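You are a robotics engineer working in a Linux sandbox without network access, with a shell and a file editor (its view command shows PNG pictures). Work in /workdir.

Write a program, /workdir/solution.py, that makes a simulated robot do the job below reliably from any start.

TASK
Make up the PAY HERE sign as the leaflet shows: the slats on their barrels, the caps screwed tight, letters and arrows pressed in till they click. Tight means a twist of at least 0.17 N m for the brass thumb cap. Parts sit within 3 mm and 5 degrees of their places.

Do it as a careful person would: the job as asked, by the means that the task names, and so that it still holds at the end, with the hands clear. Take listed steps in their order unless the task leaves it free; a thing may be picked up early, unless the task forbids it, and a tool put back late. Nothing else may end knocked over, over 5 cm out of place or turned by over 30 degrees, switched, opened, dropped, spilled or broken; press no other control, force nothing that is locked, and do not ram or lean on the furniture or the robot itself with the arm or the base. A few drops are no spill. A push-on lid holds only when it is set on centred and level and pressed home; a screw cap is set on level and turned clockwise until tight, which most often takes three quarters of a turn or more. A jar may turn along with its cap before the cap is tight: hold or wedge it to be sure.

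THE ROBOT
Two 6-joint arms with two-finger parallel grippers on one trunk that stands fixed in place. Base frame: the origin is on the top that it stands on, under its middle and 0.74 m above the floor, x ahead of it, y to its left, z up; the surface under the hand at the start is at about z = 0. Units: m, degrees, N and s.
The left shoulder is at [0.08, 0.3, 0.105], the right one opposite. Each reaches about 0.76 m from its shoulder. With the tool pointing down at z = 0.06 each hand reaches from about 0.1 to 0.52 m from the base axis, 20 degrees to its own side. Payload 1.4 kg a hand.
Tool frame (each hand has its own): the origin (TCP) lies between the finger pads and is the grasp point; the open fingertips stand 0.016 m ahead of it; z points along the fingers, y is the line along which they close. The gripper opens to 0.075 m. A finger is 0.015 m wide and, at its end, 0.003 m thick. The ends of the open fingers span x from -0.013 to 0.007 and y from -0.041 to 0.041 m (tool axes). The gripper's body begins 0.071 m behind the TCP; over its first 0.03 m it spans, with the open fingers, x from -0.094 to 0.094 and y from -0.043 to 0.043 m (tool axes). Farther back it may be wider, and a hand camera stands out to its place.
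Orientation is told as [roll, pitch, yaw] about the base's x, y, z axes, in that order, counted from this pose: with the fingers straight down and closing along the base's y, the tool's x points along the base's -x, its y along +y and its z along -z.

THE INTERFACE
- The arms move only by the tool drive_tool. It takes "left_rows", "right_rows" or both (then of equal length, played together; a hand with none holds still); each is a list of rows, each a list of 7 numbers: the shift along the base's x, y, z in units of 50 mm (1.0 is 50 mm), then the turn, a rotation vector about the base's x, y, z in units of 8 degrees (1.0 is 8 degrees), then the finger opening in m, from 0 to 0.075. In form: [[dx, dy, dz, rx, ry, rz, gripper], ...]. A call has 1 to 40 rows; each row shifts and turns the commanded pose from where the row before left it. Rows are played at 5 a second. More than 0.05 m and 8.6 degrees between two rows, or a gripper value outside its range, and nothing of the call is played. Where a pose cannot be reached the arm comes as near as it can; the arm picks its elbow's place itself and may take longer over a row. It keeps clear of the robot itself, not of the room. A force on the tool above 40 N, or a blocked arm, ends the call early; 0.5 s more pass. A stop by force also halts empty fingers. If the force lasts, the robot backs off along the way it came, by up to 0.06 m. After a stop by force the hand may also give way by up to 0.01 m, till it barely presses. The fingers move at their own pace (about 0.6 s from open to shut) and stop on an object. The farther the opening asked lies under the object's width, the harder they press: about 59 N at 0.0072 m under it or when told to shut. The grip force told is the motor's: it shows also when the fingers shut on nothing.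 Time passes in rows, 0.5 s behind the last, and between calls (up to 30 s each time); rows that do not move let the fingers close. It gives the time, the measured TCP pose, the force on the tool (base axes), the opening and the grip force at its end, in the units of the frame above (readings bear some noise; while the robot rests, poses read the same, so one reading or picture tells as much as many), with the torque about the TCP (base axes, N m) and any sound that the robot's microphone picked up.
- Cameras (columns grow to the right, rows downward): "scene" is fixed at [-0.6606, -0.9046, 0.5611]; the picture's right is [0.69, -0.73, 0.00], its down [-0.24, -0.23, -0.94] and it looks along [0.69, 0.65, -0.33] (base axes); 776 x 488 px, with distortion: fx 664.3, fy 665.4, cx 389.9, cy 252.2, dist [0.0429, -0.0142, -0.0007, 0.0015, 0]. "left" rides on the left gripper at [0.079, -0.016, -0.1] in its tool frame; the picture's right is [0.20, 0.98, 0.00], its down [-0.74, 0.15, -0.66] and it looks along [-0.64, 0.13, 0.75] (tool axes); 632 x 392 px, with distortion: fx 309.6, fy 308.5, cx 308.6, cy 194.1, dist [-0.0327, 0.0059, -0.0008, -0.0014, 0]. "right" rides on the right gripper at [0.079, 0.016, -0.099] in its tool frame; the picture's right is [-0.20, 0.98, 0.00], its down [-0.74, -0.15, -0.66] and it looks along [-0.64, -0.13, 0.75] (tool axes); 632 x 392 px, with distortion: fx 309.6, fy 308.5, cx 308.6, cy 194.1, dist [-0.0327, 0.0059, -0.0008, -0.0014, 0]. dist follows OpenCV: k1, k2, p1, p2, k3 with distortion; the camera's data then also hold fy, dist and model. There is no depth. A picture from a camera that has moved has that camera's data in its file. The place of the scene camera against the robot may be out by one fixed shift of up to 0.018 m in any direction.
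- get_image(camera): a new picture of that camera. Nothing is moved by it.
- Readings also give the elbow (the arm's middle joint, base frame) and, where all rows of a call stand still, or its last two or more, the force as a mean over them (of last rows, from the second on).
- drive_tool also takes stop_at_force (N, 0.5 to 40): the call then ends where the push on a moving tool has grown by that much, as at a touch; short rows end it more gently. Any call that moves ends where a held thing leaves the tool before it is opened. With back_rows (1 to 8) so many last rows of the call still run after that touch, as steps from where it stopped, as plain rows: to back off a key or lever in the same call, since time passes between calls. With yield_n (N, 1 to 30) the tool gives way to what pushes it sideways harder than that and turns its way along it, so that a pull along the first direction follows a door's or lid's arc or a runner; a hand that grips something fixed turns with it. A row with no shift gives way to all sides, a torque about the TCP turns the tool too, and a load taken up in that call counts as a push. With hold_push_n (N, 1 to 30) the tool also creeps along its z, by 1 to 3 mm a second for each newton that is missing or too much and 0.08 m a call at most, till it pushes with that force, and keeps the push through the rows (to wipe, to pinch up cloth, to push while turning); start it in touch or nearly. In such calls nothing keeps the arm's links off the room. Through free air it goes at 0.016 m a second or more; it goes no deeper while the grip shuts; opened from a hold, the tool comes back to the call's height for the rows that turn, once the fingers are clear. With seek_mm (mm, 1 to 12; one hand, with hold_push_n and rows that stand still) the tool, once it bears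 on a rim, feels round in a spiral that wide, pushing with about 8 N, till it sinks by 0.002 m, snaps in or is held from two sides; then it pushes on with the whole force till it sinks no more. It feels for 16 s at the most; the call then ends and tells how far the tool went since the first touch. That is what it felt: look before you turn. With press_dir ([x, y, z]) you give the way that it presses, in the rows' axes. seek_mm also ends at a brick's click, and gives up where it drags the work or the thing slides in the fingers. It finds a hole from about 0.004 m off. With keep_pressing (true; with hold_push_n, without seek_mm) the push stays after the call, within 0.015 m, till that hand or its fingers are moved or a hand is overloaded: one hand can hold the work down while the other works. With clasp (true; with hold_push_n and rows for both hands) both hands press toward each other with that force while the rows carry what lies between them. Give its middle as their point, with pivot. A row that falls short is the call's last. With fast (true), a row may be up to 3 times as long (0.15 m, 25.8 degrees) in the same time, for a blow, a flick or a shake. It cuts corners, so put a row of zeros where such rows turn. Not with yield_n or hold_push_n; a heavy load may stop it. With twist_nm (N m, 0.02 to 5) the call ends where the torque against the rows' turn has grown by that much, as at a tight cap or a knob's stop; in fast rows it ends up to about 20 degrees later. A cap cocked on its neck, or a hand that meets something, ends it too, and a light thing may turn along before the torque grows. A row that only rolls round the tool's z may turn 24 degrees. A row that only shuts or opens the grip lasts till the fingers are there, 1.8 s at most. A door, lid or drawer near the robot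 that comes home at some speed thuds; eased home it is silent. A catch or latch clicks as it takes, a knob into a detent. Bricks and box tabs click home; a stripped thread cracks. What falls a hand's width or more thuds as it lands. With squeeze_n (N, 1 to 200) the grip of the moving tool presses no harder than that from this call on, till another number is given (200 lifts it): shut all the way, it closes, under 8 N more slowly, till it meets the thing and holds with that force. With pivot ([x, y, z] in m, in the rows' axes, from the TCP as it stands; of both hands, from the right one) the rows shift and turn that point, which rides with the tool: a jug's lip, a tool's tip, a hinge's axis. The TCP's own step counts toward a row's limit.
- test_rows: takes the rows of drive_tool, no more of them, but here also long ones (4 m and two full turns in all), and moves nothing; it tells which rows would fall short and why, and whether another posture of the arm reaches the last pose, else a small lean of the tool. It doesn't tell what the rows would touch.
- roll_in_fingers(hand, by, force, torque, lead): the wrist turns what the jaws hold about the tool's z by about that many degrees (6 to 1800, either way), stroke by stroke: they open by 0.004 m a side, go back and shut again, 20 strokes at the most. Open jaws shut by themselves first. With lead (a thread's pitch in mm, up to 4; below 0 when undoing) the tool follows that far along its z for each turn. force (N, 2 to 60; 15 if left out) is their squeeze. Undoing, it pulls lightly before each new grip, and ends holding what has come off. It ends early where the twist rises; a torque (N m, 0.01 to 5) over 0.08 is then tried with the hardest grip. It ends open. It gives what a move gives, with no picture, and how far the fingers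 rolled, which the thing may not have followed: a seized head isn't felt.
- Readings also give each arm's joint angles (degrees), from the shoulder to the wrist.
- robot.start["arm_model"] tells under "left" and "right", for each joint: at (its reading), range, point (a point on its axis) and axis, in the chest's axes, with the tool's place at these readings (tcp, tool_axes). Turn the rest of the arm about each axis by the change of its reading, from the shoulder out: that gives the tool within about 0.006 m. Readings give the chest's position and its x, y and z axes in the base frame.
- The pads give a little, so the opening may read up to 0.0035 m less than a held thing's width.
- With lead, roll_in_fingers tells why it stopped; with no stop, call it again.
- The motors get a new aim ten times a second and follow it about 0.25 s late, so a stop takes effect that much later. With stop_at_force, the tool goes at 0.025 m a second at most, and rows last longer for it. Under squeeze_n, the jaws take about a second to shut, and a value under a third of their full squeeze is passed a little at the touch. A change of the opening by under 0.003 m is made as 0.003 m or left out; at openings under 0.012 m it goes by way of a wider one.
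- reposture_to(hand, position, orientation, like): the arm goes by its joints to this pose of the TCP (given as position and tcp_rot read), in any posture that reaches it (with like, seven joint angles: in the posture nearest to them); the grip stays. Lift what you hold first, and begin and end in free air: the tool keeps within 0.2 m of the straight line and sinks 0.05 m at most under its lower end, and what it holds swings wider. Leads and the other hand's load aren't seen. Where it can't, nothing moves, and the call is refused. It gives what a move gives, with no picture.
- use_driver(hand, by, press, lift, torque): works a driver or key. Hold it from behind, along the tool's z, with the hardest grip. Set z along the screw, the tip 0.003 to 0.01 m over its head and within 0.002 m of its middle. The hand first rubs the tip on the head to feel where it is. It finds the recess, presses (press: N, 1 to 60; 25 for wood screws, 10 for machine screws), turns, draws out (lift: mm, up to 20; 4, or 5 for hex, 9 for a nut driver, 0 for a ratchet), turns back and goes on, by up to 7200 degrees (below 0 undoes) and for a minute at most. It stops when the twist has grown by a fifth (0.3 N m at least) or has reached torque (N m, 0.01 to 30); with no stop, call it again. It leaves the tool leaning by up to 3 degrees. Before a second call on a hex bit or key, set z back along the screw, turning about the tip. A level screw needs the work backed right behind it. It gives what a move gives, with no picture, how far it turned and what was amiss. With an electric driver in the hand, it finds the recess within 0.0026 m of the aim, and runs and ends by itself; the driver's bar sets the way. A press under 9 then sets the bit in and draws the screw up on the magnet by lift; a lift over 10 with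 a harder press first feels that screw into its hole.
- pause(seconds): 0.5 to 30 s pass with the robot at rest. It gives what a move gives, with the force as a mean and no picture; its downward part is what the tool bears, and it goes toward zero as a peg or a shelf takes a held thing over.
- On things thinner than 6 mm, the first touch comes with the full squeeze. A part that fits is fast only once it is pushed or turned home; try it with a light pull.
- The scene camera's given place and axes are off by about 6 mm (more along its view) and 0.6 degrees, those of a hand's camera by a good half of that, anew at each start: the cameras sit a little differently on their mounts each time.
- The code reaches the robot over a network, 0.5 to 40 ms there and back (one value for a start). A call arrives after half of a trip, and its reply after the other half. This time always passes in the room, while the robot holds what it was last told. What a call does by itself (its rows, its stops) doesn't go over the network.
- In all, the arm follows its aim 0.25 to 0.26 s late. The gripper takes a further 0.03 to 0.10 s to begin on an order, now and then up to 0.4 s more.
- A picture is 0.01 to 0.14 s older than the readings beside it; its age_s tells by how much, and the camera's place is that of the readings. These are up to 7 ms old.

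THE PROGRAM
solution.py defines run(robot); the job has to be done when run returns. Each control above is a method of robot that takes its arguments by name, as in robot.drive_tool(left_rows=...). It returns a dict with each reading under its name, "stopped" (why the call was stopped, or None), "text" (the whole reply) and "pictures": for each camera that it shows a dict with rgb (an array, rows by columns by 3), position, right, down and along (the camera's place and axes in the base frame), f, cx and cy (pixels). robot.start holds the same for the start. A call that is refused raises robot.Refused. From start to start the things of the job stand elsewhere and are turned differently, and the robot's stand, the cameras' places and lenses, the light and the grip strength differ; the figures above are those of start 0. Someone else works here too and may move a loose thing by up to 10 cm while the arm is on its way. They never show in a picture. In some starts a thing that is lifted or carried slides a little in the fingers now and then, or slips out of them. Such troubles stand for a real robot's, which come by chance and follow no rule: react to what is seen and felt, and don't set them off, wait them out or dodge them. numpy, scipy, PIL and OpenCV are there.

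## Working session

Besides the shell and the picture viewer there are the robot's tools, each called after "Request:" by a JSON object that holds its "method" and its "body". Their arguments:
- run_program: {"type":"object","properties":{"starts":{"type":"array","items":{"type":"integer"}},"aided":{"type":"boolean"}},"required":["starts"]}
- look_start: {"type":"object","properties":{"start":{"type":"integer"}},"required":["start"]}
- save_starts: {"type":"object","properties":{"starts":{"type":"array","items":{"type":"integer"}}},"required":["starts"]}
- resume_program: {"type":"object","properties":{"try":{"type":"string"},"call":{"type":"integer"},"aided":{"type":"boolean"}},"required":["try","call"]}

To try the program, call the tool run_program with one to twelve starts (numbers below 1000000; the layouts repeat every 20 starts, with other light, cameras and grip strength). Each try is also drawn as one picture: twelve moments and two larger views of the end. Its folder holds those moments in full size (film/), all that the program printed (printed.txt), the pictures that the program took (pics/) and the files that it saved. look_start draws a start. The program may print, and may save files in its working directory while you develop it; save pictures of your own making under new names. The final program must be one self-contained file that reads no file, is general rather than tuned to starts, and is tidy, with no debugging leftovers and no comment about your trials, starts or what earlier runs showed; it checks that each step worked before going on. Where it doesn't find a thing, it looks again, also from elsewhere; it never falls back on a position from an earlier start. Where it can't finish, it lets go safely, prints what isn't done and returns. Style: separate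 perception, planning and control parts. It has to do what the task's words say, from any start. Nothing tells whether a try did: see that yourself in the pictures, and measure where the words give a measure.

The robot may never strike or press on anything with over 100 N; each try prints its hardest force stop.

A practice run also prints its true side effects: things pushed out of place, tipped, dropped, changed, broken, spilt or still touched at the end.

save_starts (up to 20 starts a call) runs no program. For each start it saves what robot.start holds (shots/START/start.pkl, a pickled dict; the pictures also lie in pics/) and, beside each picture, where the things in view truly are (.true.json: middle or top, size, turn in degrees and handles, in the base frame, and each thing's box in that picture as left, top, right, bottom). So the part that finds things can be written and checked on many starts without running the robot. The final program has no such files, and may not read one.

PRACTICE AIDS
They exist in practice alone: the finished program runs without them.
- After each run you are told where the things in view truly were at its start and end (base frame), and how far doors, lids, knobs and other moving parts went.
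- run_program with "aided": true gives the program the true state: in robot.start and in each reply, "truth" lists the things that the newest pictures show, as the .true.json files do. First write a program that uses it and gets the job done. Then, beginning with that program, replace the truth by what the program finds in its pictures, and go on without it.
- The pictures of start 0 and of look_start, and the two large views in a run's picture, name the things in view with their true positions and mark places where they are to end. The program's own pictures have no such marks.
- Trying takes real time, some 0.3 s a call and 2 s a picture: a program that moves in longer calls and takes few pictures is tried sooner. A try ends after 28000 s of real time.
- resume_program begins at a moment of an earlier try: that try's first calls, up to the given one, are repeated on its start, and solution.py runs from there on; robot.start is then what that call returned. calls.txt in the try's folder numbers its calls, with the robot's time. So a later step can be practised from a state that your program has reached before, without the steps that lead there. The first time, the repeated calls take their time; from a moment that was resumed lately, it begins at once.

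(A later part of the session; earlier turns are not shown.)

```bash
cd /workdir && cat src/10_geometry.py src/20_parts.py src/30_arm.py
```

```text
import contextlib
import functools
import itertools
from collections import Counter
from dataclasses import dataclass, replace

import cv2
import numpy as np
from scipy.spatial import cKDTree
from scipy.spatial.transform import Rotation

# =====================================================================
# Geometry
# =====================================================================

MM = 0.001
DEG = np.pi / 180
DOWN = np.diag([-1.0, 1.0, -1.0])   # tool axes with the fingers straight down


def about(axis, angle):
    """The rotation about the x, y or z axis (0, 1 or 2), for an angle or an array of them."""
    i, j = (axis + 1) % 3, (axis + 2) % 3
    R = np.zeros(np.shape(angle) + (3, 3))
    R[..., axis, axis] = 1
    R[..., i, i] = R[..., j, j] = np.cos(angle)
    R[..., j, i] = np.sin(angle)
    R[..., i, j] = -R[..., j, i]
    return R


rx, ry, rz = (functools.partial(about, axis) for axis in range(3))


def pose(rotation=None, position=(0, 0, 0)):
    rotation = np.eye(3) if rotation is None else rotation
    T = np.zeros(rotation.shape[:-2] + (4, 4))
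    T[..., :3, :3], T[..., :3, 3], T[..., 3, 3] = rotation, position, 1
    return T


def flat(x, y, z, yaw=0.0):
    return pose(rz(yaw), (x, y, z))


def inv(T):
    return pose(T[:3, :3].T, -T[:3, :3].T @ T[:3, 3])


def apply(T, points):
    """Points carried by a pose; with an array of poses, one cloud for each."""
    shift = T[:3, 3] if T.ndim == 2 else T[..., None, :3, 3]
    return np.asarray(points) @ np.swapaxes(T[..., :3, :3], -1, -2) + shift


def moved(T, shift):
    return pose(T[..., :3, :3], T[..., :3, 3] + shift)


def raised(T, height):
    return moved(T, (0, 0, height))


def turn(vector):
    return cv2.Rodrigues(np.asarray(vector, float))[0]


def turn_vector(rotation):
    return Rotation.from_matrix(rotation).as_rotvec()


def step(v):
    """The pose change for a 6-vector of shift and rotation."""
    return pose(turn(v[3:]), v[:3])


def difference(A, B):
    """The 6-vector that leads from pose A to pose B, in A's axes."""
    T = inv(A) @ B
    return np.r_[T[:3, 3], turn_vector(T[:3, :3])]


def blend(A, B, share):
    return A @ step(difference(A, B) * share)


def skew(v):
    return np.array([[0, -v[2], v[1]], [v[2], 0, -v[0]], [-v[1], v[0], 0]])


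def adjoint(T):
    """Carries a small pose change from T's own axes to those T is given in."""
    A = np.zeros((6, 6))
    A[:3, :3] = A[3:, 3:] = T[:3, :3]
    A[:3, 3:] = skew(T[:3, 3]) @ T[:3, :3]
    return A


def norm(v):
    return np.linalg.norm(v, axis=-1)


def wrap(angle):
    return (angle + np.pi) % (2 * np.pi) - np.pi


def yaw_of(T):
    return np.arctan2(T[1, 0] - T[0, 1], T[0, 0] + T[1, 1])


def tilt_of(T):
    return np.arccos(np.clip(T[2, 2], -1, 1))


def gap(A, B):
    """The level distance between two poses."""
    return float(np.hypot(*(A[:2, 3] - B[:2, 3])))


def to_line(points, start, end):
    """The distance of points from a stretch of line."""
    way, offset = np.subtract(end, start), points - start
    share = np.clip(np.sum(offset * way, axis=-1) / np.sum(way * way, axis=-1), 0, 1)
    return norm(offset - share[..., None] * way)


def to_box(points, middle, half):
    """The distance of points from an upright box; negative inside."""
    beyond = np.abs(points - middle) - half
    return norm(np.maximum(beyond, 0)) + np.minimum(beyond.max(axis=-1), 0)


def spread(shift, height, tilt, yaw):
    """Standard deviations of a pose, from millimetres and degrees."""
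    return np.array([shift * MM, shift * MM, height * MM, tilt * DEG, tilt * DEG, yaw * DEG])


def circle(radius, count, centre=(0, 0)):
    a = np.arange(count) * 2 * np.pi / count
    return np.c_[np.cos(a), np.sin(a)] * radius + centre


def rectangle(length, width):
    return np.array([(-1, -1), (1, -1), (1, 1), (-1, 1)]) * (length / 2, width / 2)


def at_height(points, z):
    return np.c_[points, np.full(len(points), z)]


# =====================================================================
# The parts and the plan of the sign (the leaflet)
#
# Every part has its origin in the middle of its top face, with x to the
# right and y to the top of the finished sign.
# =====================================================================

PLATE_SIZE = (0.330, 0.170, 0.018)
SLAT_SIZE = (0.300, 0.056, 0.012)
STUD_X, STUD_Y, STUD_LENGTH, STUD_RADIUS = 0.136, 0.038, 0.040, 0.0038
BARREL_RADIUS, BARREL_HEIGHT, BORE_RADIUS = 0.010, 0.020, 0.0044
CAP_RADIUS, CAP_HEIGHT = 0.0125, 0.0145
LETTER_BODY, PEG_LENGTH, PEG_HOLE_RADIUS, END_HOLE_RADIUS = 0.012, 0.008, 0.0023, 0.0043
PEGBOARD_HEIGHT, BOX_HEIGHT, LEAFLET_WIDTH, LEAFLET_LEAN = 0.012, 0.07, 0.42, 15 * DEG
LETTER_PITCH, LETTER_ROUNDING, PLATE_ROUNDING = 0.048, 0.0005, 0.002
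SLAT_TOP = BARREL_HEIGHT + SLAT_SIZE[2]   # above the plate
ROWS = {"oak": ("arrow", "P", "A", "Y", "arrow"), "walnut": ("H", "E", "R", "E")}
ROW_Y = {"oak": STUD_Y, "walnut": -STUD_Y}
STUDS = [(x, y) for y in (STUD_Y, -STUD_Y) for x in (-STUD_X, STUD_X)]

# Outlines in mm, anticlockwise round the material; then the two pegs.
OUTLINES = {
    "arrow": [[(0, -22), (17.1, -1.4), (6.2, -1.4), (6.2, 22), (-6.2, 22), (-6.2, -1.4), (-17.1, -1.4)]],
    "P": [[(-16, -22), (-5.6, -22), (-5.6, -5.3), (2, -5.3), (7.3, -4.4), (11.9, -1.6), (15, 3), (16, 8.4),
           (15, 13.7), (11.9, 18.3), (7.3, 21.1), (2, 22), (-16, 22)],
          [(-5.6, 3.7), (-5.6, 13), (2, 13), (5.3, 11.7), (6.6, 8.4), (5.3, 5), (2, 3.7)]],
    "A": [[(-19.2, -22), (-8.4, -22), (-6, -13.3), (6, -13.3), (8.4, -22), (19.2, -22), (5.8, 22), (-5.8, 22)],
          [(-3.5, -5.3), (0, 6.1), (3.5, -5.3)]],
    "Y": [[(-5.15, -22), (5.15, -22), (5.15, -3.1), (18.55, 22), (7.4, 22), (0, 8.9), (-7.4, 22), (-18.55, 22),
           (-5.15, -3.1)]],
    "H": [[(-16.3, -22), (-5.9, -22), (-5.9, -4.5), (5.9, -4.5), (5.9, -22), (16.3, -22), (16.3, 22), (5.9, 22),
           (5.9, 4.5), (-5.9, 4.5), (-5.9, 22), (-16.3, 22)]],
    "E": [[(-14.4, -22), (14.4, -22), (14.4, -13), (-4, -13), (-4, -4.5), (11.4, -4.5), (11.4, 4.5), (-4, 4.5),
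           (-4, 13), (14.4, 13), (14.4, 22), (-14.4, 22)]],
    "R": [[(-16.8, -22), (-6.4, -22), (-6.4, -5), (-2.6, -5), (5.4, -22), (16.8, -22), (7.7, -3.3), (11.6, -0.8),
           (14.4, 3.3), (15.4, 8.5), (14.4, 13.7), (11.3, 18.3), (6.7, 21.1), (1.4, 22), (-16.8, 22)],
          [(-6.4, 4), (-6.4, 13), (1.4, 13), (4.7, 11.7), (6, 8.5), (4.7, 5.3), (1.4, 4)]],
}
PEGS = {
    "arrow": [(0, 15), (0, -10)], "P": [(1.1, 17.5), (-10.9, -16)], "A": [(0, 14), (12, -16)],
    "Y": [(9.6, 16), (0, -16)], "H": [(-11, 15), (11, -15)], "E": [(6.8, 17.5), (-9.2, -16)],
    "R": [(-11.5, 16), (8.7, -16.4)],
}
OUTLINES = {kind: [np.array(ring) * MM for ring in rings] for kind, rings in OUTLINES.items()}
PEGS = {kind: np.array(pegs) * MM for kind, pegs in PEGS.items()}
LETTERS = tuple(OUTLINES)
BRASS = ("barrel", "cap")
SLATS = tuple(ROWS)
LEAN = {"A": 15 * DEG, "Y": 16 * DEG}   # these two tip over their pegs on a bare top
HEIGHT = {"plate": PLATE_SIZE[2], "barrel": BARREL_HEIGHT, "cap": CAP_HEIGHT,
          **dict.fromkeys(SLATS, SLAT_SIZE[2]), **dict.fromkeys(LETTERS, LETTER_BODY + PEG_LENGTH)}
LEAD_IN = {"barrel": STUD_LENGTH, "cap": STUD_LENGTH - SLAT_TOP, **dict.fromkeys(SLATS, STUD_LENGTH - BARREL_HEIGHT),
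           **dict.fromkeys(LETTERS, PEG_LENGTH)}   # from the first touch to the seat
THREAD_PITCH, THREAD_LENGTH = 0.00125, 0.005


def letter_x(slat, index):
    return (index - (len(ROWS[slat]) - 1) / 2) * LETTER_PITCH


def peg_holes(slat):
    return np.vstack([PEGS[kind] + (letter_x(slat, i), 0) for i, kind in enumerate(ROWS[slat])])


def footprint(kind):
    if kind in LETTERS:
        return OUTLINES[kind][0]
    if kind in BRASS:
        return circle(BARREL_RADIUS if kind == "barrel" else CAP_RADIUS, 16)
    return rectangle(*(PLATE_SIZE if kind == "plate" else SLAT_SIZE)[:2])


def corners(kind):
    """Points whose hull holds the part's body."""
    depth = LETTER_BODY if kind in LETTERS else HEIGHT[kind]
    return np.vstack([at_height(footprint(kind), 0), at_height(footprint(kind), -depth)])


def resting(kind, x, y, yaw, floor=0.0):
    """The pose in which a part comes to rest on a level top."""
    T = flat(x, y, floor + HEIGHT[kind], yaw)
    if kind not in LEAN:
        return T
    high, low = at_height(PEGS[kind], -HEIGHT[kind])
    axis = (low - high) / norm(low - high)
    hinge = pose(None, high + np.cross(axis, (0, 0, 1)) * 0.002)
    return T @ hinge @ pose(turn(axis * LEAN[kind])) @ inv(hinge)


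# =====================================================================
# The robot's model
# =====================================================================

SIDE = {"left": 1, "right": -1}
HANDS = tuple(SIDE)
OTHER = {"left": "right", "right": "left"}
BASE = {hand: np.array([0.06, 0.3 * side, 0.105]) for hand, side in SIDE.items()}
SHOULDER_OUT, UPPER_ARM, FOREARM, WRIST_LINK, ELBOW_BEND = 0.02, 0.26403, 0.25225, 0.074, 13.76 * DEG
TOOL = pose(np.array([[0, 0, 1], [0, 1, 0], [-1, 0, 0]]), (0.1663, 0, -0.044))
JOINT_LOW = np.array([-145, -88, 12, -88, -88, -118]) * DEG
JOINT_HIGH = np.array([145, 118, 175, 88, 88, 118]) * DEG
MAX_OPENING = 0.075
FINGERTIP = 0.016
CAMERA_MOUNT = {
    hand: pose(Rotation.from_matrix(np.array([[0.2030 * s, 0.9792, 0], [-0.7387, 0.1531 * s, -0.6564],
                                              [-0.6427, 0.1333 * s, 0.7544]]).T).as_matrix(),
               (0.079, -0.0164 * s, -0.099))
    for hand, s in SIDE.items()}

# The edges of the finger on the +y side, from its tip up, with y counted from its pad.
FINGER_OUTER = np.array([(6.5, 2.0, 15.8), (7.4, 6.45, -13.0), (7.9, 22.4, -52.6), (7.9, 23.5, -66)]) * MM
FINGER_FRONT = np.array([(5.2, -0.3, 15.1), (4.4, 0.1, -5.6), (5.1, 3.3, -62.1)]) * MM
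FINGER_BACK = np.array([(-5.6, 0, 15.7), (-16.5, -0.2, 3.0), (-63.5, 2.7, -50.6)]) * MM


def joint_frames(hand, q):
    """The frames of the six joints and, last, the tool's; q may be an array of readings."""
    q = np.moveaxis(q, -1, 0)
    links = (pose(rz(q[0]), BASE[hand]), pose(ry(q[1] - np.pi / 2), (SHOULDER_OUT, 0, 0)),
             pose(ry(q[2] - ELBOW_BEND), (UPPER_ARM, 0, 0)), pose(ry(q[3] + ELBOW_BEND), (FOREARM, 0, 0)),
             pose(rz(q[4]), (WRIST_LINK, 0, 0)), pose(rx(q[5])), TOOL)
    return list(itertools.accumulate(links, np.matmul))


def forward(hand, q):
    return joint_frames(hand, q)[-1]


def inverse(hand, T):
    """The joint angles for a tool pose or an array of them; NaN beyond the arm's length."""
    flange = T @ inv(TOOL)
    x, y, z = np.moveaxis(flange[..., :3, 3] - BASE[hand], -1, 0)
    swing = np.arctan2(y, x)
    c, s = np.cos(swing)[..., None], np.sin(swing)[..., None]
    out, across = c * flange[..., 0, :3] + s * flange[..., 1, :3], c * flange[..., 1, :3] - s * flange[..., 0, :3]
    sway = np.arcsin(np.clip(across[..., 0], -1, 1))
    pitch = np.arctan2(-flange[..., 2, 0], out[..., 0])
    roll = np.arctan2(-across[..., 2], across[..., 1])
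    r, z = np.hypot(x, y) - SHOULDER_OUT - WRIST_LINK * np.cos(pitch), z + WRIST_LINK * np.sin(pitch)
    cosine = (r * r + z * z - UPPER_ARM ** 2 - FOREARM ** 2) / (2 * UPPER_ARM * FOREARM)
    elbow = np.arccos(np.where(np.abs(cosine) <= 1, cosine, np.nan))
    rise = np.arctan2(z, r) + np.arctan2(FOREARM * np.sin(elbow), UPPER_ARM + FOREARM * cosine)
    return np.stack([swing, np.pi / 2 - rise, elbow + ELBOW_BEND, pitch + rise - elbow - ELBOW_BEND, sway, roll], -1)


def body_room(hand, q, opening, load=()):
    """How much nearer the hand and the points of its load may come to the robot's own body."""
    frames = joint_frames(hand, q)
    y = opening / 2
    balls = np.array([(0, side * (y + 0.003), -0.002, 0) for side in (-1, 1)]
                     + [(-0.042, side * (y + 0.006), -0.03, 0) for side in (-1, 1)]
                     + [(x, side * 0.046, -0.065, 0) for x in (-0.088, -0.04, 0.007) for side in (-1, 0, 1)]
                     + [(0.075, -0.018 * SIDE[hand], -0.144, 0.019), (-0.044, 0, -0.166, 0.035)]
                     + [(*point, -0.004) for point in load])
    points = np.concatenate([apply(frames[-1], balls[:, :3]), frames[3][..., None, :3, 3]], axis=-2)
    shoulder, elbow = (frame[..., None, :3, 3] for frame in frames[1:3])
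    other = BASE[OTHER[hand]]
    room = [to_box(points, base * (1, 1, 0), (0.012, 0.087, 0.046)) - 0.033 for base in BASE.values()]
    room += [norm(points - shoulder - (0, 0, 0.021)) - 0.048, to_line(points, shoulder, elbow) - 0.055,
             to_line(points, other, other + (0, 0, UPPER_ARM)) - 0.063,
             to_line(points, (-0.003, 0, 0.05), (-0.217, 0, 0.55)) - 0.053, to_box(points, 0, (0.053, 0.053, 0.062))]
    return np.min(np.min(room, axis=0) - np.r_[balls[:, 3], 0.076], axis=-1)


def finger_points(points, side, opening):
    return (np.asarray(points) + (0, opening / 2, 0)) * (1, side, 1)
```

```bash
cd /workdir && cat src/40_tracking.py src/45_estimator.py
```

```text
# =====================================================================
# Perception: pictures, and fitting a model's edges to them
# =====================================================================

# Colour mixes that grow as an edge is crossed from the inside out; ANY takes every change.
RED_FALLS, RED_RISES, BLUE_FALLS = (-1, 0, 0), (1, 0, 0), (0, 0, -1)
REDNESS_FALLS, YELLOW_FALLS, ANY = (-0.7, 0.7, 0), (-0.5, -0.2, 0.7), (0, 0, 0)
LIGHT_RISES, LIGHT_FALLS = (0.33, 0.33, 0.33), (-0.33, -0.33, -0.33)
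HIDDEN = 9.0


@dataclass
class Edges:
    """Points on a model's edges, with the edge's direction, its outside and its colour change."""
    points: np.ndarray
    along: np.ndarray
    outward: np.ndarray
    mix: np.ndarray

    def __len__(self):
        return len(self.points)

    def __getitem__(self, keep):
        return Edges(self.points[keep], self.along[keep], self.outward[keep], self.mix[keep])

    def mixed(self, mix):
        return Edges(self.points, self.along, self.outward, np.broadcast_to(mix, self.points.shape))

    def placed(self, T):
        return Edges(apply(T, self.points), self.along @ T[:3, :3].T, self.outward @ T[:3, :3].T, self.mix)

    def facing(self, eye):
        """Which points have their side face turned to the eye."""
        sight = eye - self.points
        return np.sum(sight * self.outward, axis=1) / norm(sight)

    @staticmethod
    def join(parts):
        return Edges(*(np.vstack([getattr(p, name) for p in parts]) for name in ("points", "along", "outward", "mix")))


def line_edges(start, end, outward, spacing, mix, margin=0.0012):
    length = norm(end - start)
    margin = min(margin, length / 2)
    count = max(1, int((length - 2 * margin) / spacing + 1))
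    along = (end - start) / length
    points = start + along * (margin + (np.arange(count)[:, None] + 0.5) / count * (length - 2 * margin))
    return Edges(points, *(np.tile(v, (count, 1)).astype(float) for v in (along, outward, mix)))


def ring_edges(ring, z, spacing, mix, margin=0.0012):
    ring = at_height(ring, z)
    return Edges.join([line_edges(a, b, np.cross(b - a, (0, 0, 1)) / norm(b - a), spacing, mix, margin)
                       for a, b in zip(ring, np.roll(ring, -1, axis=0))])


def circle_edges(centre, z, radius, count, mix):
    outward = at_height(circle(1.0, count), 0)
    return Edges(outward * radius + (*centre, z), np.cross((0, 0, 1), outward), outward, np.tile(mix, (count, 1)))


def cylinder_sides(centre, top, bottom, radius, eye, mix):
    sight = eye[:2] - centre
    spread_angle = np.arccos(min(1.0, radius / max(norm(sight), 1e-6)))
    sides = []
    for sign in (-1, 1):
        outward = rz(np.arctan2(sight[1], sight[0]) + sign * spread_angle)[:, 0]
        sides.append(line_edges(outward * radius + (*centre, top), outward * radius + (*centre, bottom),
                                outward, 0.002, mix))
    return Edges.join(sides)


LETTER_EDGES = {kind: Edges.join([ring_edges(ring, 0, 0.0022, BLUE_FALLS) for ring in rings])
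                for kind, rings in OUTLINES.items()}
SLAT_RIM = ring_edges(footprint("oak"), 0, 0.008, ANY, 0.003)
SLAT_HOLES = {slat: Edges.join([circle_edges(c, 0, PEG_HOLE_RADIUS, 8, RED_RISES) for c in peg_holes(slat)]
                               + [circle_edges((x, 0), 0, END_HOLE_RADIUS, 14, RED_RISES) for x in (-STUD_X, STUD_X)])
              for slat in SLATS}
PLATE_RIM = ring_edges(footprint("plate"), 0, 0.006, RED_RISES, 0.004)
TOP_MARKS = [np.array([(-5.3, 71.8), (5.3, 71.8), (0, 82.8)]) * MM + (x, 0) for x in (-0.0196, 0.0196)]
PLATE_MARKS = Edges.join([ring_edges(mark, 0, 0.002, RED_FALLS, 0.002) for mark in TOP_MARKS])


@functools.lru_cache(maxsize=None)
def letter_mask(kind):
    mask = np.zeros((120, 120), np.uint8)
    return cv2.fillPoly(mask, [np.round(ring[:, ::-1] * 2000 + 60).astype(np.int32) for ring in OUTLINES[kind]], 1)


def rounded_edges(rim, z, inward, eye, radius=LETTER_ROUNDING):
    """Where the rounded edge at the height z shows as an outline; inward is the way along z into the body."""
    sight = eye - rim.points - (0, 0, z)
    angle = np.arctan2(np.abs(np.sum(sight * rim.outward, axis=1)), sight[:, 2])[:, None]
    shift = (np.cos(angle) - 1) * rim.outward + (1 - np.sin(angle)) * np.array([0, 0, inward])
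    return replace(rim, points=rim.points + (0, 0, z) + radius * shift)


def outline_edges(kind, eye):
    """The edges by which a part stands out from whatever lies behind it, as in the fingers."""
    if kind not in LETTERS:
        edges = model_edges(kind, eye)
        return edges.mixed(ANY) if kind in BRASS else edges
    rim = LETTER_EDGES[kind].mixed(REDNESS_FALLS if kind == "arrow" else ANY)
    side_pixels = rim.facing(eye) * LETTER_BODY * 310 / norm(eye)
    top, foot = rounded_edges(rim, 0, -1, eye), rounded_edges(rim, -LETTER_BODY, 1, eye)
    sight = (eye - foot.points)[:, :2] / (eye[2] + LETTER_BODY)
    way = (foot.points + rim.outward * 0.0012)[:, :2] + sight * np.linspace(0.2, 1.1, 5)[:, None, None] * LETTER_BODY
    cells = np.clip(np.round(way * 2000 + 60).astype(int), 0, 119)
    free = ~letter_mask(kind)[cells[..., 0], cells[..., 1]].any(axis=0)
    return Edges.join([top[side_pixels < 0.3], foot[free & (side_pixels > 3)]])


def model_edges(kind, eye):
    """The edges of a part that show from the point eye, given in the part's axes."""
    if kind == "arrow":
        rim = LETTER_EDGES[kind]
        facing = rim.facing(eye)
        foot = Edges(rim.points - (0, 0, LETTER_BODY), rim.along, rim.outward, rim.mix)
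        return Edges.join([rim[facing < -0.02].mixed(REDNESS_FALLS), rim[facing > 0.15].mixed(RED_FALLS),
                           foot[facing > 0.15].mixed(REDNESS_FALLS)])
    if kind in LETTERS:
        return LETTER_EDGES[kind]
    if kind in BRASS:
        radius, bevel = (BARREL_RADIUS, 0) if kind == "barrel" else (CAP_RADIUS, 0.0006)
        rim = circle_edges((0, 0), -bevel, radius - bevel / 2, 36, YELLOW_FALLS)
        foot = circle_edges((0, 0), bevel / 2 - HEIGHT[kind], radius, 36, YELLOW_FALLS)
        parts = [rim[rim.facing(eye) < 0], foot[foot.facing(eye) > 0.05],
                 cylinder_sides(np.zeros(2), -bevel, -HEIGHT[kind], radius, eye, YELLOW_FALLS)]
        if kind == "barrel":
            parts += [circle_edges((0, 0), 0, BORE_RADIUS, 20, RED_RISES), rim[rim.facing(eye) > 0.15].mixed(RED_FALLS)]
        return Edges.join(parts)
    if kind in SLATS:
        facing = SLAT_RIM.facing(eye)
        against_top = YELLOW_FALLS if kind == "oak" else ANY
        return Edges.join([SLAT_HOLES[kind], SLAT_RIM[facing < -0.01].mixed(against_top),
                           SLAT_RIM[facing > 0.45].mixed(RED_FALLS)])
    facing = PLATE_RIM.facing(eye)
    top, foot = (rounded_edges(PLATE_RIM, z, inward, eye, PLATE_ROUNDING) for z, inward in ((0, -1), (-HEIGHT[kind], 1)))
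    studs = [circle_edges(stud, STUD_LENGTH, STUD_RADIUS - 0.0009, 12, BLUE_FALLS)
             for stud in STUDS if norm(eye - (*stud, STUD_LENGTH)) < 0.22]
    return Edges.join([top[facing < -0.01], foot[facing > 0.05], PLATE_RIM[facing > 0.45].mixed((0, -1, 0)), PLATE_MARKS]
                      + studs)


def finger_edges(eye, opening):
    """The outline of both fingers, in the tool's axes."""
    parts = []
    for side in (-1, 1):
        outer = finger_points(FINGER_OUTER, side, opening)
        pad_shows = (eye[1] - side * opening / 2) * side < 0
        inner = finger_points(FINGER_BACK if pad_shows else FINGER_FRONT, side, opening)
        parts += [line_edges(a, b, (0, side, 0), 0.002, LIGHT_RISES, 0.002) for a, b in zip(outer[:2], outer[1:3])]
        if opening > 0.008:
            parts += [line_edges(a, b, (0, -side, 0), 0.003, LIGHT_RISES, 0.003) for a, b in zip(inner, inner[1:])]
        tip = finger_points([(FINGER_OUTER[0] + FINGER_FRONT[0]) / 2] * 3, side, opening)
        parts.append(Edges(tip, *(np.tile(v, (3, 1)) for v in ((0, 1.0, 0), (0, 0, 1.0), LIGHT_RISES))))
    edges = Edges.join(parts)
    return edges[edges.points[:, 2] > -0.045]


class View:
    """A hand camera's picture, with the arm's readings at that moment."""

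    def __init__(self, hand, picture, opening, lag=0.0):
        self.hand, self.opening, self.lag = hand, opening, lag
        self.rgb = np.asarray(picture["rgb"], np.uint8)
        self.focal = np.array([picture["f"], picture.get("fy", picture["f"])])
        self.centre = np.array([picture["cx"], picture["cy"]])
        self.dist = np.array(picture.get("dist", np.zeros(5)), float)
        axes = Rotation.from_matrix(np.c_[picture["right"], picture["down"], picture["along"]]).as_matrix()
        self.camera = pose(axes, picture["position"])   # as read; replaced by the estimate
        self.q = inverse(hand, self.camera @ inv(CAMERA_MOUNT[hand]))
        self.mount = CAMERA_MOUNT[hand]
        self.white = np.full(3, 150.0, np.float32)   # the table's colour

    def colours(self, blur):
        """The picture with the table's colour as 1."""
        return cv2.GaussianBlur(self.rgb / self.white, (0, 0), blur)

    @functools.lru_cache(maxsize=2)
    def slopes(self):
        smooth = self.colours(0.8) * 150
        return [cv2.Sobel(smooth, cv2.CV_32F, 1 - k, k, scale=1 / 8) for k in (0, 1)]

    @property
    def tool(self):
        return self.camera @ inv(self.mount)

    def project(self, points):
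        """Pixels for points in the camera's axes; those far outside the picture stay outside."""
        depth = np.maximum(points[..., 2], 0.005)
        x, y = points[..., 0] / depth, points[..., 1] / depth
        k1, k2, p1, p2 = self.dist[:4]
        r2 = np.minimum(x * x + y * y, 3.0)
        radial = 1 + k1 * r2 + k2 * r2 * r2
        xc, yc = np.clip(x, -2, 2), np.clip(y, -2, 2)
        u = x * radial + 2 * p1 * xc * yc + p2 * (r2 + 2 * xc * xc)
        v = y * radial + p1 * (r2 + 2 * yc * yc) + 2 * p2 * xc * yc
        return np.stack([u, v], axis=-1) * self.focal + self.centre

    def pixels(self, points):
        return self.project(apply(inv(self.camera), points))

    def ground(self, pixels, z):
        """The points at the height z that lie behind these pixels."""
        K = np.array([[self.focal[0], 0, self.centre[0]], [0, self.focal[1], self.centre[1]], [0, 0, 1]])
        plane = cv2.undistortPoints(np.asarray(pixels, float).reshape(-1, 1, 2), K, self.dist)[:, 0]
        rays = at_height(plane, 1) @ self.camera[:3, :3].T
        return self.camera[:3, 3] + rays * ((z - self.camera[2, 3]) / np.minimum(rays[:, 2], -0.05))[:, None]

    @staticmethod
    def sample(image, pixels, method=cv2.INTER_LINEAR, outside=0.0):
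        """The image's values at an array of pixels."""
        grid = pixels.reshape(-1, 2).astype(np.float32)
        count = len(grid)
        grid = np.vstack([grid, np.zeros((1024 - count % 1024, 2), np.float32)]).reshape(-1, 1024, 2)
        values = cv2.remap(image, grid, None, method, borderValue=outside)
        return values.reshape(-1, *image.shape[2:])[:count].reshape(pixels.shape[:-1] + image.shape[2:])

    def shows(self, cover, inside):
        """Which of these points, given in the camera's axes, nothing hides."""
        height = inside @ self.camera[2, :3] + self.camera[2, 3]
        over = self.sample(cover, self.project(inside), cv2.INTER_NEAREST, HIDDEN)
        return (over < height + 0.002) & (inside[..., 2] > 0.02)

    def change(self, pixels, normals, mix):
        """How fast the colour mix grows along the normals."""
        slope = sum(self.sample(image, pixels) * normals[..., k:k + 1] for k, image in enumerate(self.slopes()))
        return np.where(np.any(mix, axis=-1), np.sum(slope * mix, axis=-1), 0.5 * norm(slope))

    def blot(self, cover, inside, height, grow):
        if inside[:, 2].min() > 0.01:
            hull = cv2.convexHull(np.clip(self.project(inside), -3000, 3000).round().astype(np.int32))
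            cv2.fillConvexPoly(cover, hull, height)
            cv2.polylines(cover, [hull], True, height, 2 * grow + 1)

    def cover(self, bodies=(), grow=3):
        """For each pixel, the height of what stands in front: the gripper or one of these clouds of points."""
        cover = np.full(self.rgb.shape[:2], HIDDEN, np.float32)
        cover[3:-3, 3:-3] = -1
        for body in sorted(bodies, key=lambda points: points[:, 2].max()):
            self.blot(cover, apply(inv(self.camera), body), float(body[:, 2].max()), grow)
        cover[:3] = cover[-3:] = cover[:, :3] = cover[:, -3:] = HIDDEN
        tip = np.vstack([FINGER_OUTER[:2], FINGER_FRONT[:2], FINGER_BACK[:2]])
        root = np.vstack([FINGER_OUTER[1:], FINGER_FRONT[1:], FINGER_BACK[1:]])
        half = max(0.048, self.opening / 2 + 0.026)
        rack = [(x, y, z) for x in (0.0, 0.009) for y in (-half, half) for z in (-0.060, -0.09)]
        for piece in [finger_points(piece, side, self.opening) for piece in (tip, root) for side in (-1, 1)] + [rack]:
            self.blot(cover, apply(inv(self.mount), piece), HIDDEN, grow)
        return cover

    def trace(self, edges, X):
        """The pixels of a model's edges and their outward normals, for its pose X in the camera."""
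        pixels = self.project(apply(X, edges.points))
        along = self.project(apply(X, edges.points + edges.along * 1e-4)) - pixels
        outward = self.project(apply(X, edges.points + edges.outward * 1e-4)) - pixels
        normals = along[:, ::-1] * (1, -1) / np.maximum(norm(along), 1e-9)[:, None]
        return pixels, normals * np.where(np.sum(normals * outward, axis=1) < 0, -1, 1)[:, None]


@dataclass
class Fit:
    """A model's pose in the camera; the picture alone says weight @ change + misfit = 0."""
    X: np.ndarray
    weight: np.ndarray
    misfit: np.ndarray
    found: float      # share of the visible edge points that were met
    shown: float      # share of the edge points that are visible
    count: int
    scatter: float    # pixels
    strain: float     # how much picture and prior disagree


def edge_search(view, pixels, normals, mix, reach):
    """Offsets along the normals to the nearest clear edges, and their strengths."""
    offsets = np.arange(-reach - 0.5, reach + 0.6, 0.5)
    lines = pixels[:, None] + normals[:, None] * offsets[:, None]
    aside = normals[:, None, ::-1] * (1, -1)
    slope = sum(view.change(lines + k * aside, normals[:, None], mix[:, None]) for k in (-1, 0, 1)) / 3
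    before, here, after = slope[:, :-2], slope[:, 1:-1], slope[:, 2:]
    merit = np.where((here >= before) & (here > after), np.sqrt(np.maximum(here, 0)), 0)
    best = np.argmax(merit * np.exp(-0.5 * (offsets[1:-1] / reach) ** 2), axis=1)
    rows = np.arange(len(best))
    last = len(offsets) - 1
    low, peak, high = (slope[rows, np.clip(best + k, 0, last)] for k in (-1, 1, 3))
    fine = np.clip(0.5 * (low - high) / np.minimum(low - 2 * peak + high, -1e-6), -0.5, 0.5)
    return offsets[best + 1] + fine, merit[rows, best] ** 2


def fit_edges(view, edges_from, start, sigma, cover, reaches=(6, 3, 2, 1.5), prior=None):
    """Fits a model to the picture from the pose start; prior and sigma say what is known without it."""
    X, prior = start, start if prior is None else prior
    belief = np.diag(1 / sigma) if np.ndim(sigma) == 1 else np.linalg.cholesky(np.linalg.inv(sigma)).T
    belief = np.block([[belief, np.zeros((6, 1))], [np.zeros((1, 6)), 1 / 0.2]])
    for reach in reaches:
        edges = edges_from(inv(X)[:3, 3])
        pixels, normals = view.trace(edges, X)
        seen = view.shows(cover, apply(X, edges.points))
        if seen.sum() < 10:
            return None
        edges, pixels, normals = edges[seen], pixels[seen], normals[seen]
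        offset, strength = edge_search(view, pixels, normals, edges.mix, reach)
        clear = np.clip((strength - 0.8) / 2.5, 0, 1)
        target = pixels + normals * offset[:, None]
        noise = 0.25 * np.sqrt(max(1.0, clear.sum() / 40))
        bloom = 0.0
        for width in (reach, max(0.5 * reach, 0.9), max(0.35 * reach, 0.8)):
            inside = apply(X, edges.points)
            residual = np.sum(normals * (view.project(inside) - target), axis=1) + bloom
            pull = normals * view.focal / inside[:, 2:]
            pull = np.c_[pull, -np.sum(pull * inside[:, :2], axis=1) / inside[:, 2]] @ X[:3, :3]
            w = np.sqrt(clear) * np.clip(1 - (residual / (1.5 * width)) ** 2, 0, 1) / noise
            J = np.c_[pull, np.cross(edges.points, pull), np.ones(len(w))] * w[:, None]
            off = np.r_[difference(prior, X), bloom]
            change = -np.linalg.solve(J.T @ J + belief.T @ belief, J.T @ (residual * w) + belief.T @ belief @ off)
            X, bloom = X @ step(change[:6]), bloom + change[6]
    residual = residual + (J @ change) / np.maximum(w, 1e-9)
    rows = np.vstack([np.c_[J[:, 6], J[:, :6], residual * w], np.r_[belief[6, 6], np.zeros(6), belief[6, 6] * bloom]])
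    reduced = np.linalg.qr(rows, mode="r")[1:7, 1:]
    met = (clear > 0.2) & (np.abs(residual) < 0.9)
    scatter = float(np.sqrt(np.mean(residual[met] ** 2))) if met.any() else 9.0
    strain = float(np.sum(reduced[:, 6] ** 2) + np.sum((belief[:6, :6] @ difference(prior, X)) ** 2))
    return Fit(X, reduced[:, :6], reduced[:, 6], float(met.mean()), float(seen.mean()), int(met.sum()), scatter, strain)


def best_match(view, edges_from, candidates, cover, soft=5.0):
    """The candidate pose (in the camera) whose edges meet the picture's best, and its score from 0 to 1."""
    candidates = np.asarray(candidates)
    edges = edges_from(inv(candidates[len(candidates) // 2])[:3, 3])
    edges = edges[::max(1, len(edges) // 70)]
    turns, shifts = candidates[:, :3, :3].transpose(0, 2, 1), candidates[:, None, :3, 3]
    pixels, along, outward = (view.project(p @ turns + shifts) for p in (
        edges.points, edges.points + edges.along * 1e-4, edges.points + edges.outward * 1e-4))
    normals = (along - pixels)[..., ::-1] * (1, -1)
    normals /= np.maximum(norm(normals), 1e-9)[..., None]
    normals *= np.sign(np.sum(normals * (outward - pixels), axis=-1))[..., None]
    seen = view.shows(cover, edges.points @ turns + shifts)
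    merit = np.clip(np.tanh(view.change(pixels, normals, edges.mix) / soft), -0.3, 1)
    score = np.sum(merit * seen, axis=1) / np.maximum(seen.sum(axis=1), max(8, 0.7 * seen.sum(axis=1).max()))
    return candidates[np.argmax(score)], float(score.max())


def jiggled(T, shift, pace, yaws=(0.0,)):
    """Poses on a grid round T, shifted in its own plane and turned about its own z."""
    steps = np.arange(-round(shift / pace), round(shift / pace) + 1) * pace
    turned = np.array([T @ pose(rz(yaw)) for yaw in yaws])
    poses = np.repeat(turned[None], len(steps) ** 2, axis=0)
    poses[:, :, :3, 3] += (np.array(list(itertools.product(steps, steps))) @ T[:3, :2].T)[:, None]
    return poses.reshape(-1, 4, 4)


# =====================================================================
# Perception: where the hands, the plate and the slats truly are
#
# The readings come from the motors and are off by some degrees. A Kalman
# filter learns each arm's errors from pictures of the plate and the slats.
# =====================================================================

OFFSETS, PLAY, SAG, MOUNT, STAND, DRIFT = slice(0, 6), 6, slice(7, 10), slice(10, 16), slice(16, 22), slice(22, 28)
ARM_SPREAD = np.r_[np.array([0.6, 0.7, 0.5, 2.5, 1.5, 2.2, 0.06, 0.2, 0.1, 0.3]) * DEG, spread(1.8, 3.6, 0.35, 0.35),
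                   np.array([10, 3, 2.5]) * MM, np.array([0.4, 1.0, 0.1]) * DEG, spread(0.5, 0.5, 0.15, 0.15)]
USUAL_PLAY = 0.12 * DEG
LANDMARKS = ("plate",) + SLATS


class Estimator:
    def __init__(self):
        size = len(ARM_SPREAD)
        self.errors = {hand: np.zeros(size) for hand in HANDS}
        self.poses = {}
        self.place = {hand: slice(i * size, (i + 1) * size) for i, hand in enumerate(HANDS)}
        self.place.update({name: slice(2 * size + 6 * i, 2 * size + 6 * i + 6) for i, name in enumerate(LANDMARKS)})
        self.P = np.diag(np.r_[ARM_SPREAD, ARM_SPREAD, np.zeros(6 * len(LANDMARKS))] ** 2)
        self.last_q = {}

    @staticmethod
    def _joint_errors(q, lag, errors):
        result = np.zeros(q.shape) + errors[OFFSETS]
        result[..., 0] -= (USUAL_PLAY + errors[PLAY]) * lag
        result[..., 1:4] += errors[SAG] * (np.sin(np.cumsum(q[..., 1:4], axis=-1) - (0, ELBOW_BEND, 0)) - (0, 1, 0))
        return result

    @staticmethod
    def _stand(hand, errors):
        return pose(None, BASE[hand]) @ step(errors[STAND]) @ pose(None, -BASE[hand])

    def tool(self, hand, q, lag, errors=None):
        """The true pose of the tool at the joint readings q."""
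        errors = self.errors[hand] if errors is None else errors
        return self._stand(hand, errors) @ forward(hand, q + self._joint_errors(q, lag, errors)) @ step(errors[DRIFT])

    def joints(self, hand, T, lag=0.0):
        """The joint readings at which the tool truly has the pose T, or an array of poses."""
        errors = self.errors[hand]
        q = inverse(hand, inv(self._stand(hand, errors)) @ T @ inv(step(errors[DRIFT])))
        return q - self._joint_errors(q - errors[OFFSETS], lag, errors)

    def limits(self, hand):
        """The least and the greatest joint readings; a joint that reads too little meets its stop sooner."""
        offsets = self.errors[hand][OFFSETS]
        return np.maximum(JOINT_LOW, JOINT_LOW + 1 * DEG - offsets), np.minimum(JOINT_HIGH, JOINT_HIGH - 1 * DEG - offsets)

    def mount(self, hand, errors=None):
        return CAMERA_MOUNT[hand] @ step((self.errors[hand] if errors is None else errors)[MOUNT])

    def camera(self, view, errors=None):
        return self.tool(view.hand, view.q, view.lag, errors) @ self.mount(view.hand, errors)

    def refresh(self, view):
        view.camera, view.mount = self.camera(view), self.mount(view.hand)

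    def admit(self, view):
        """Takes up a new picture: what the model leaves unexplained fades with the way gone."""
        way = norm(view.q - self.last_q.get(view.hand, view.q))
        self.last_q[view.hand] = view.q
        kept = 0.85 * np.exp(-way / (25 * DEG))
        drift = np.arange(len(self.P))[self.place[view.hand]][DRIFT]
        self.errors[view.hand][DRIFT] *= kept
        self.P[drift] *= kept
        self.P[:, drift] *= kept
        self.P[drift, drift] += (1 - kept ** 2) * ARM_SPREAD[DRIFT] ** 2
        self.refresh(view)

    def put(self, name, T, sigma):
        """Sets a landmark anew."""
        self.poses[name] = T
        self.P[self.place[name]] = self.P[:, self.place[name]] = 0
        self.loosen([name], sigma)

    def loosen(self, names, sigma):
        """Allows for these landmarks having moved, all as one."""
        share = np.zeros((len(self.P), 6))
        for name in names:
            share[self.place[name]] = adjoint(inv(self.poses[name]) @ self.poses[names[0]]) * sigma
        self.P += share @ share.T

    def _predict(self, view, name):
        """A landmark's pose in the camera (the fingers', for name None) and its derivative by the state."""
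        H = np.zeros((6, len(self.P)))
        arm = H[:, self.place[view.hand]]
        if name is None:
            X = inv(self.mount(view.hand))
            arm[:, MOUNT] = -adjoint(inv(X))
            return X, H
        camera = self.camera(view)
        X = inv(camera) @ self.poses[name]
        for k, nudge in enumerate(np.eye(len(ARM_SPREAD)) * 1e-6):
            D = inv(camera) @ self.camera(view, self.errors[view.hand] + nudge)
            arm[:, k] = np.array([*D[:3, 3], D[2, 1], D[0, 2], D[1, 0]]) / 1e-6
        H = -adjoint(inv(X)) @ H
        H[:, self.place[name]] = np.eye(6)
        return X, H

    def expect(self, view, name):
        """The expected pose in the camera, with its covariance."""
        X, H = self._predict(view, name)
        return X, H @ self.P @ H.T + np.eye(6) * 1e-10

    def surprise(self, view, name, fit):
        X, covariance = self.expect(view, name)
        miss = fit.weight @ difference(fit.X, X) + fit.misfit
        return float(miss @ np.linalg.solve(fit.weight @ covariance @ fit.weight.T + np.eye(6), miss))

    def observe(self, view, name, fit):
        taken = np.zeros(len(self.P))
        for _ in range(2):
            X, H = self._predict(view, name)
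            H = fit.weight @ H
            gain = self.P @ H.T @ np.linalg.inv(H @ self.P @ H.T + np.eye(6))
            change = gain @ (H @ taken - fit.weight @ difference(fit.X, X) - fit.misfit) - taken
            taken += change
            for hand in HANDS:
                self.errors[hand] += change[self.place[hand]]
            for mark in self.poses:
                self.poses[mark] = self.poses[mark] @ step(change[self.place[mark]])
        rest = np.eye(len(self.P)) - gain @ H
        self.P = rest @ self.P @ rest.T + gain @ gain.T
        self.refresh(view)
```

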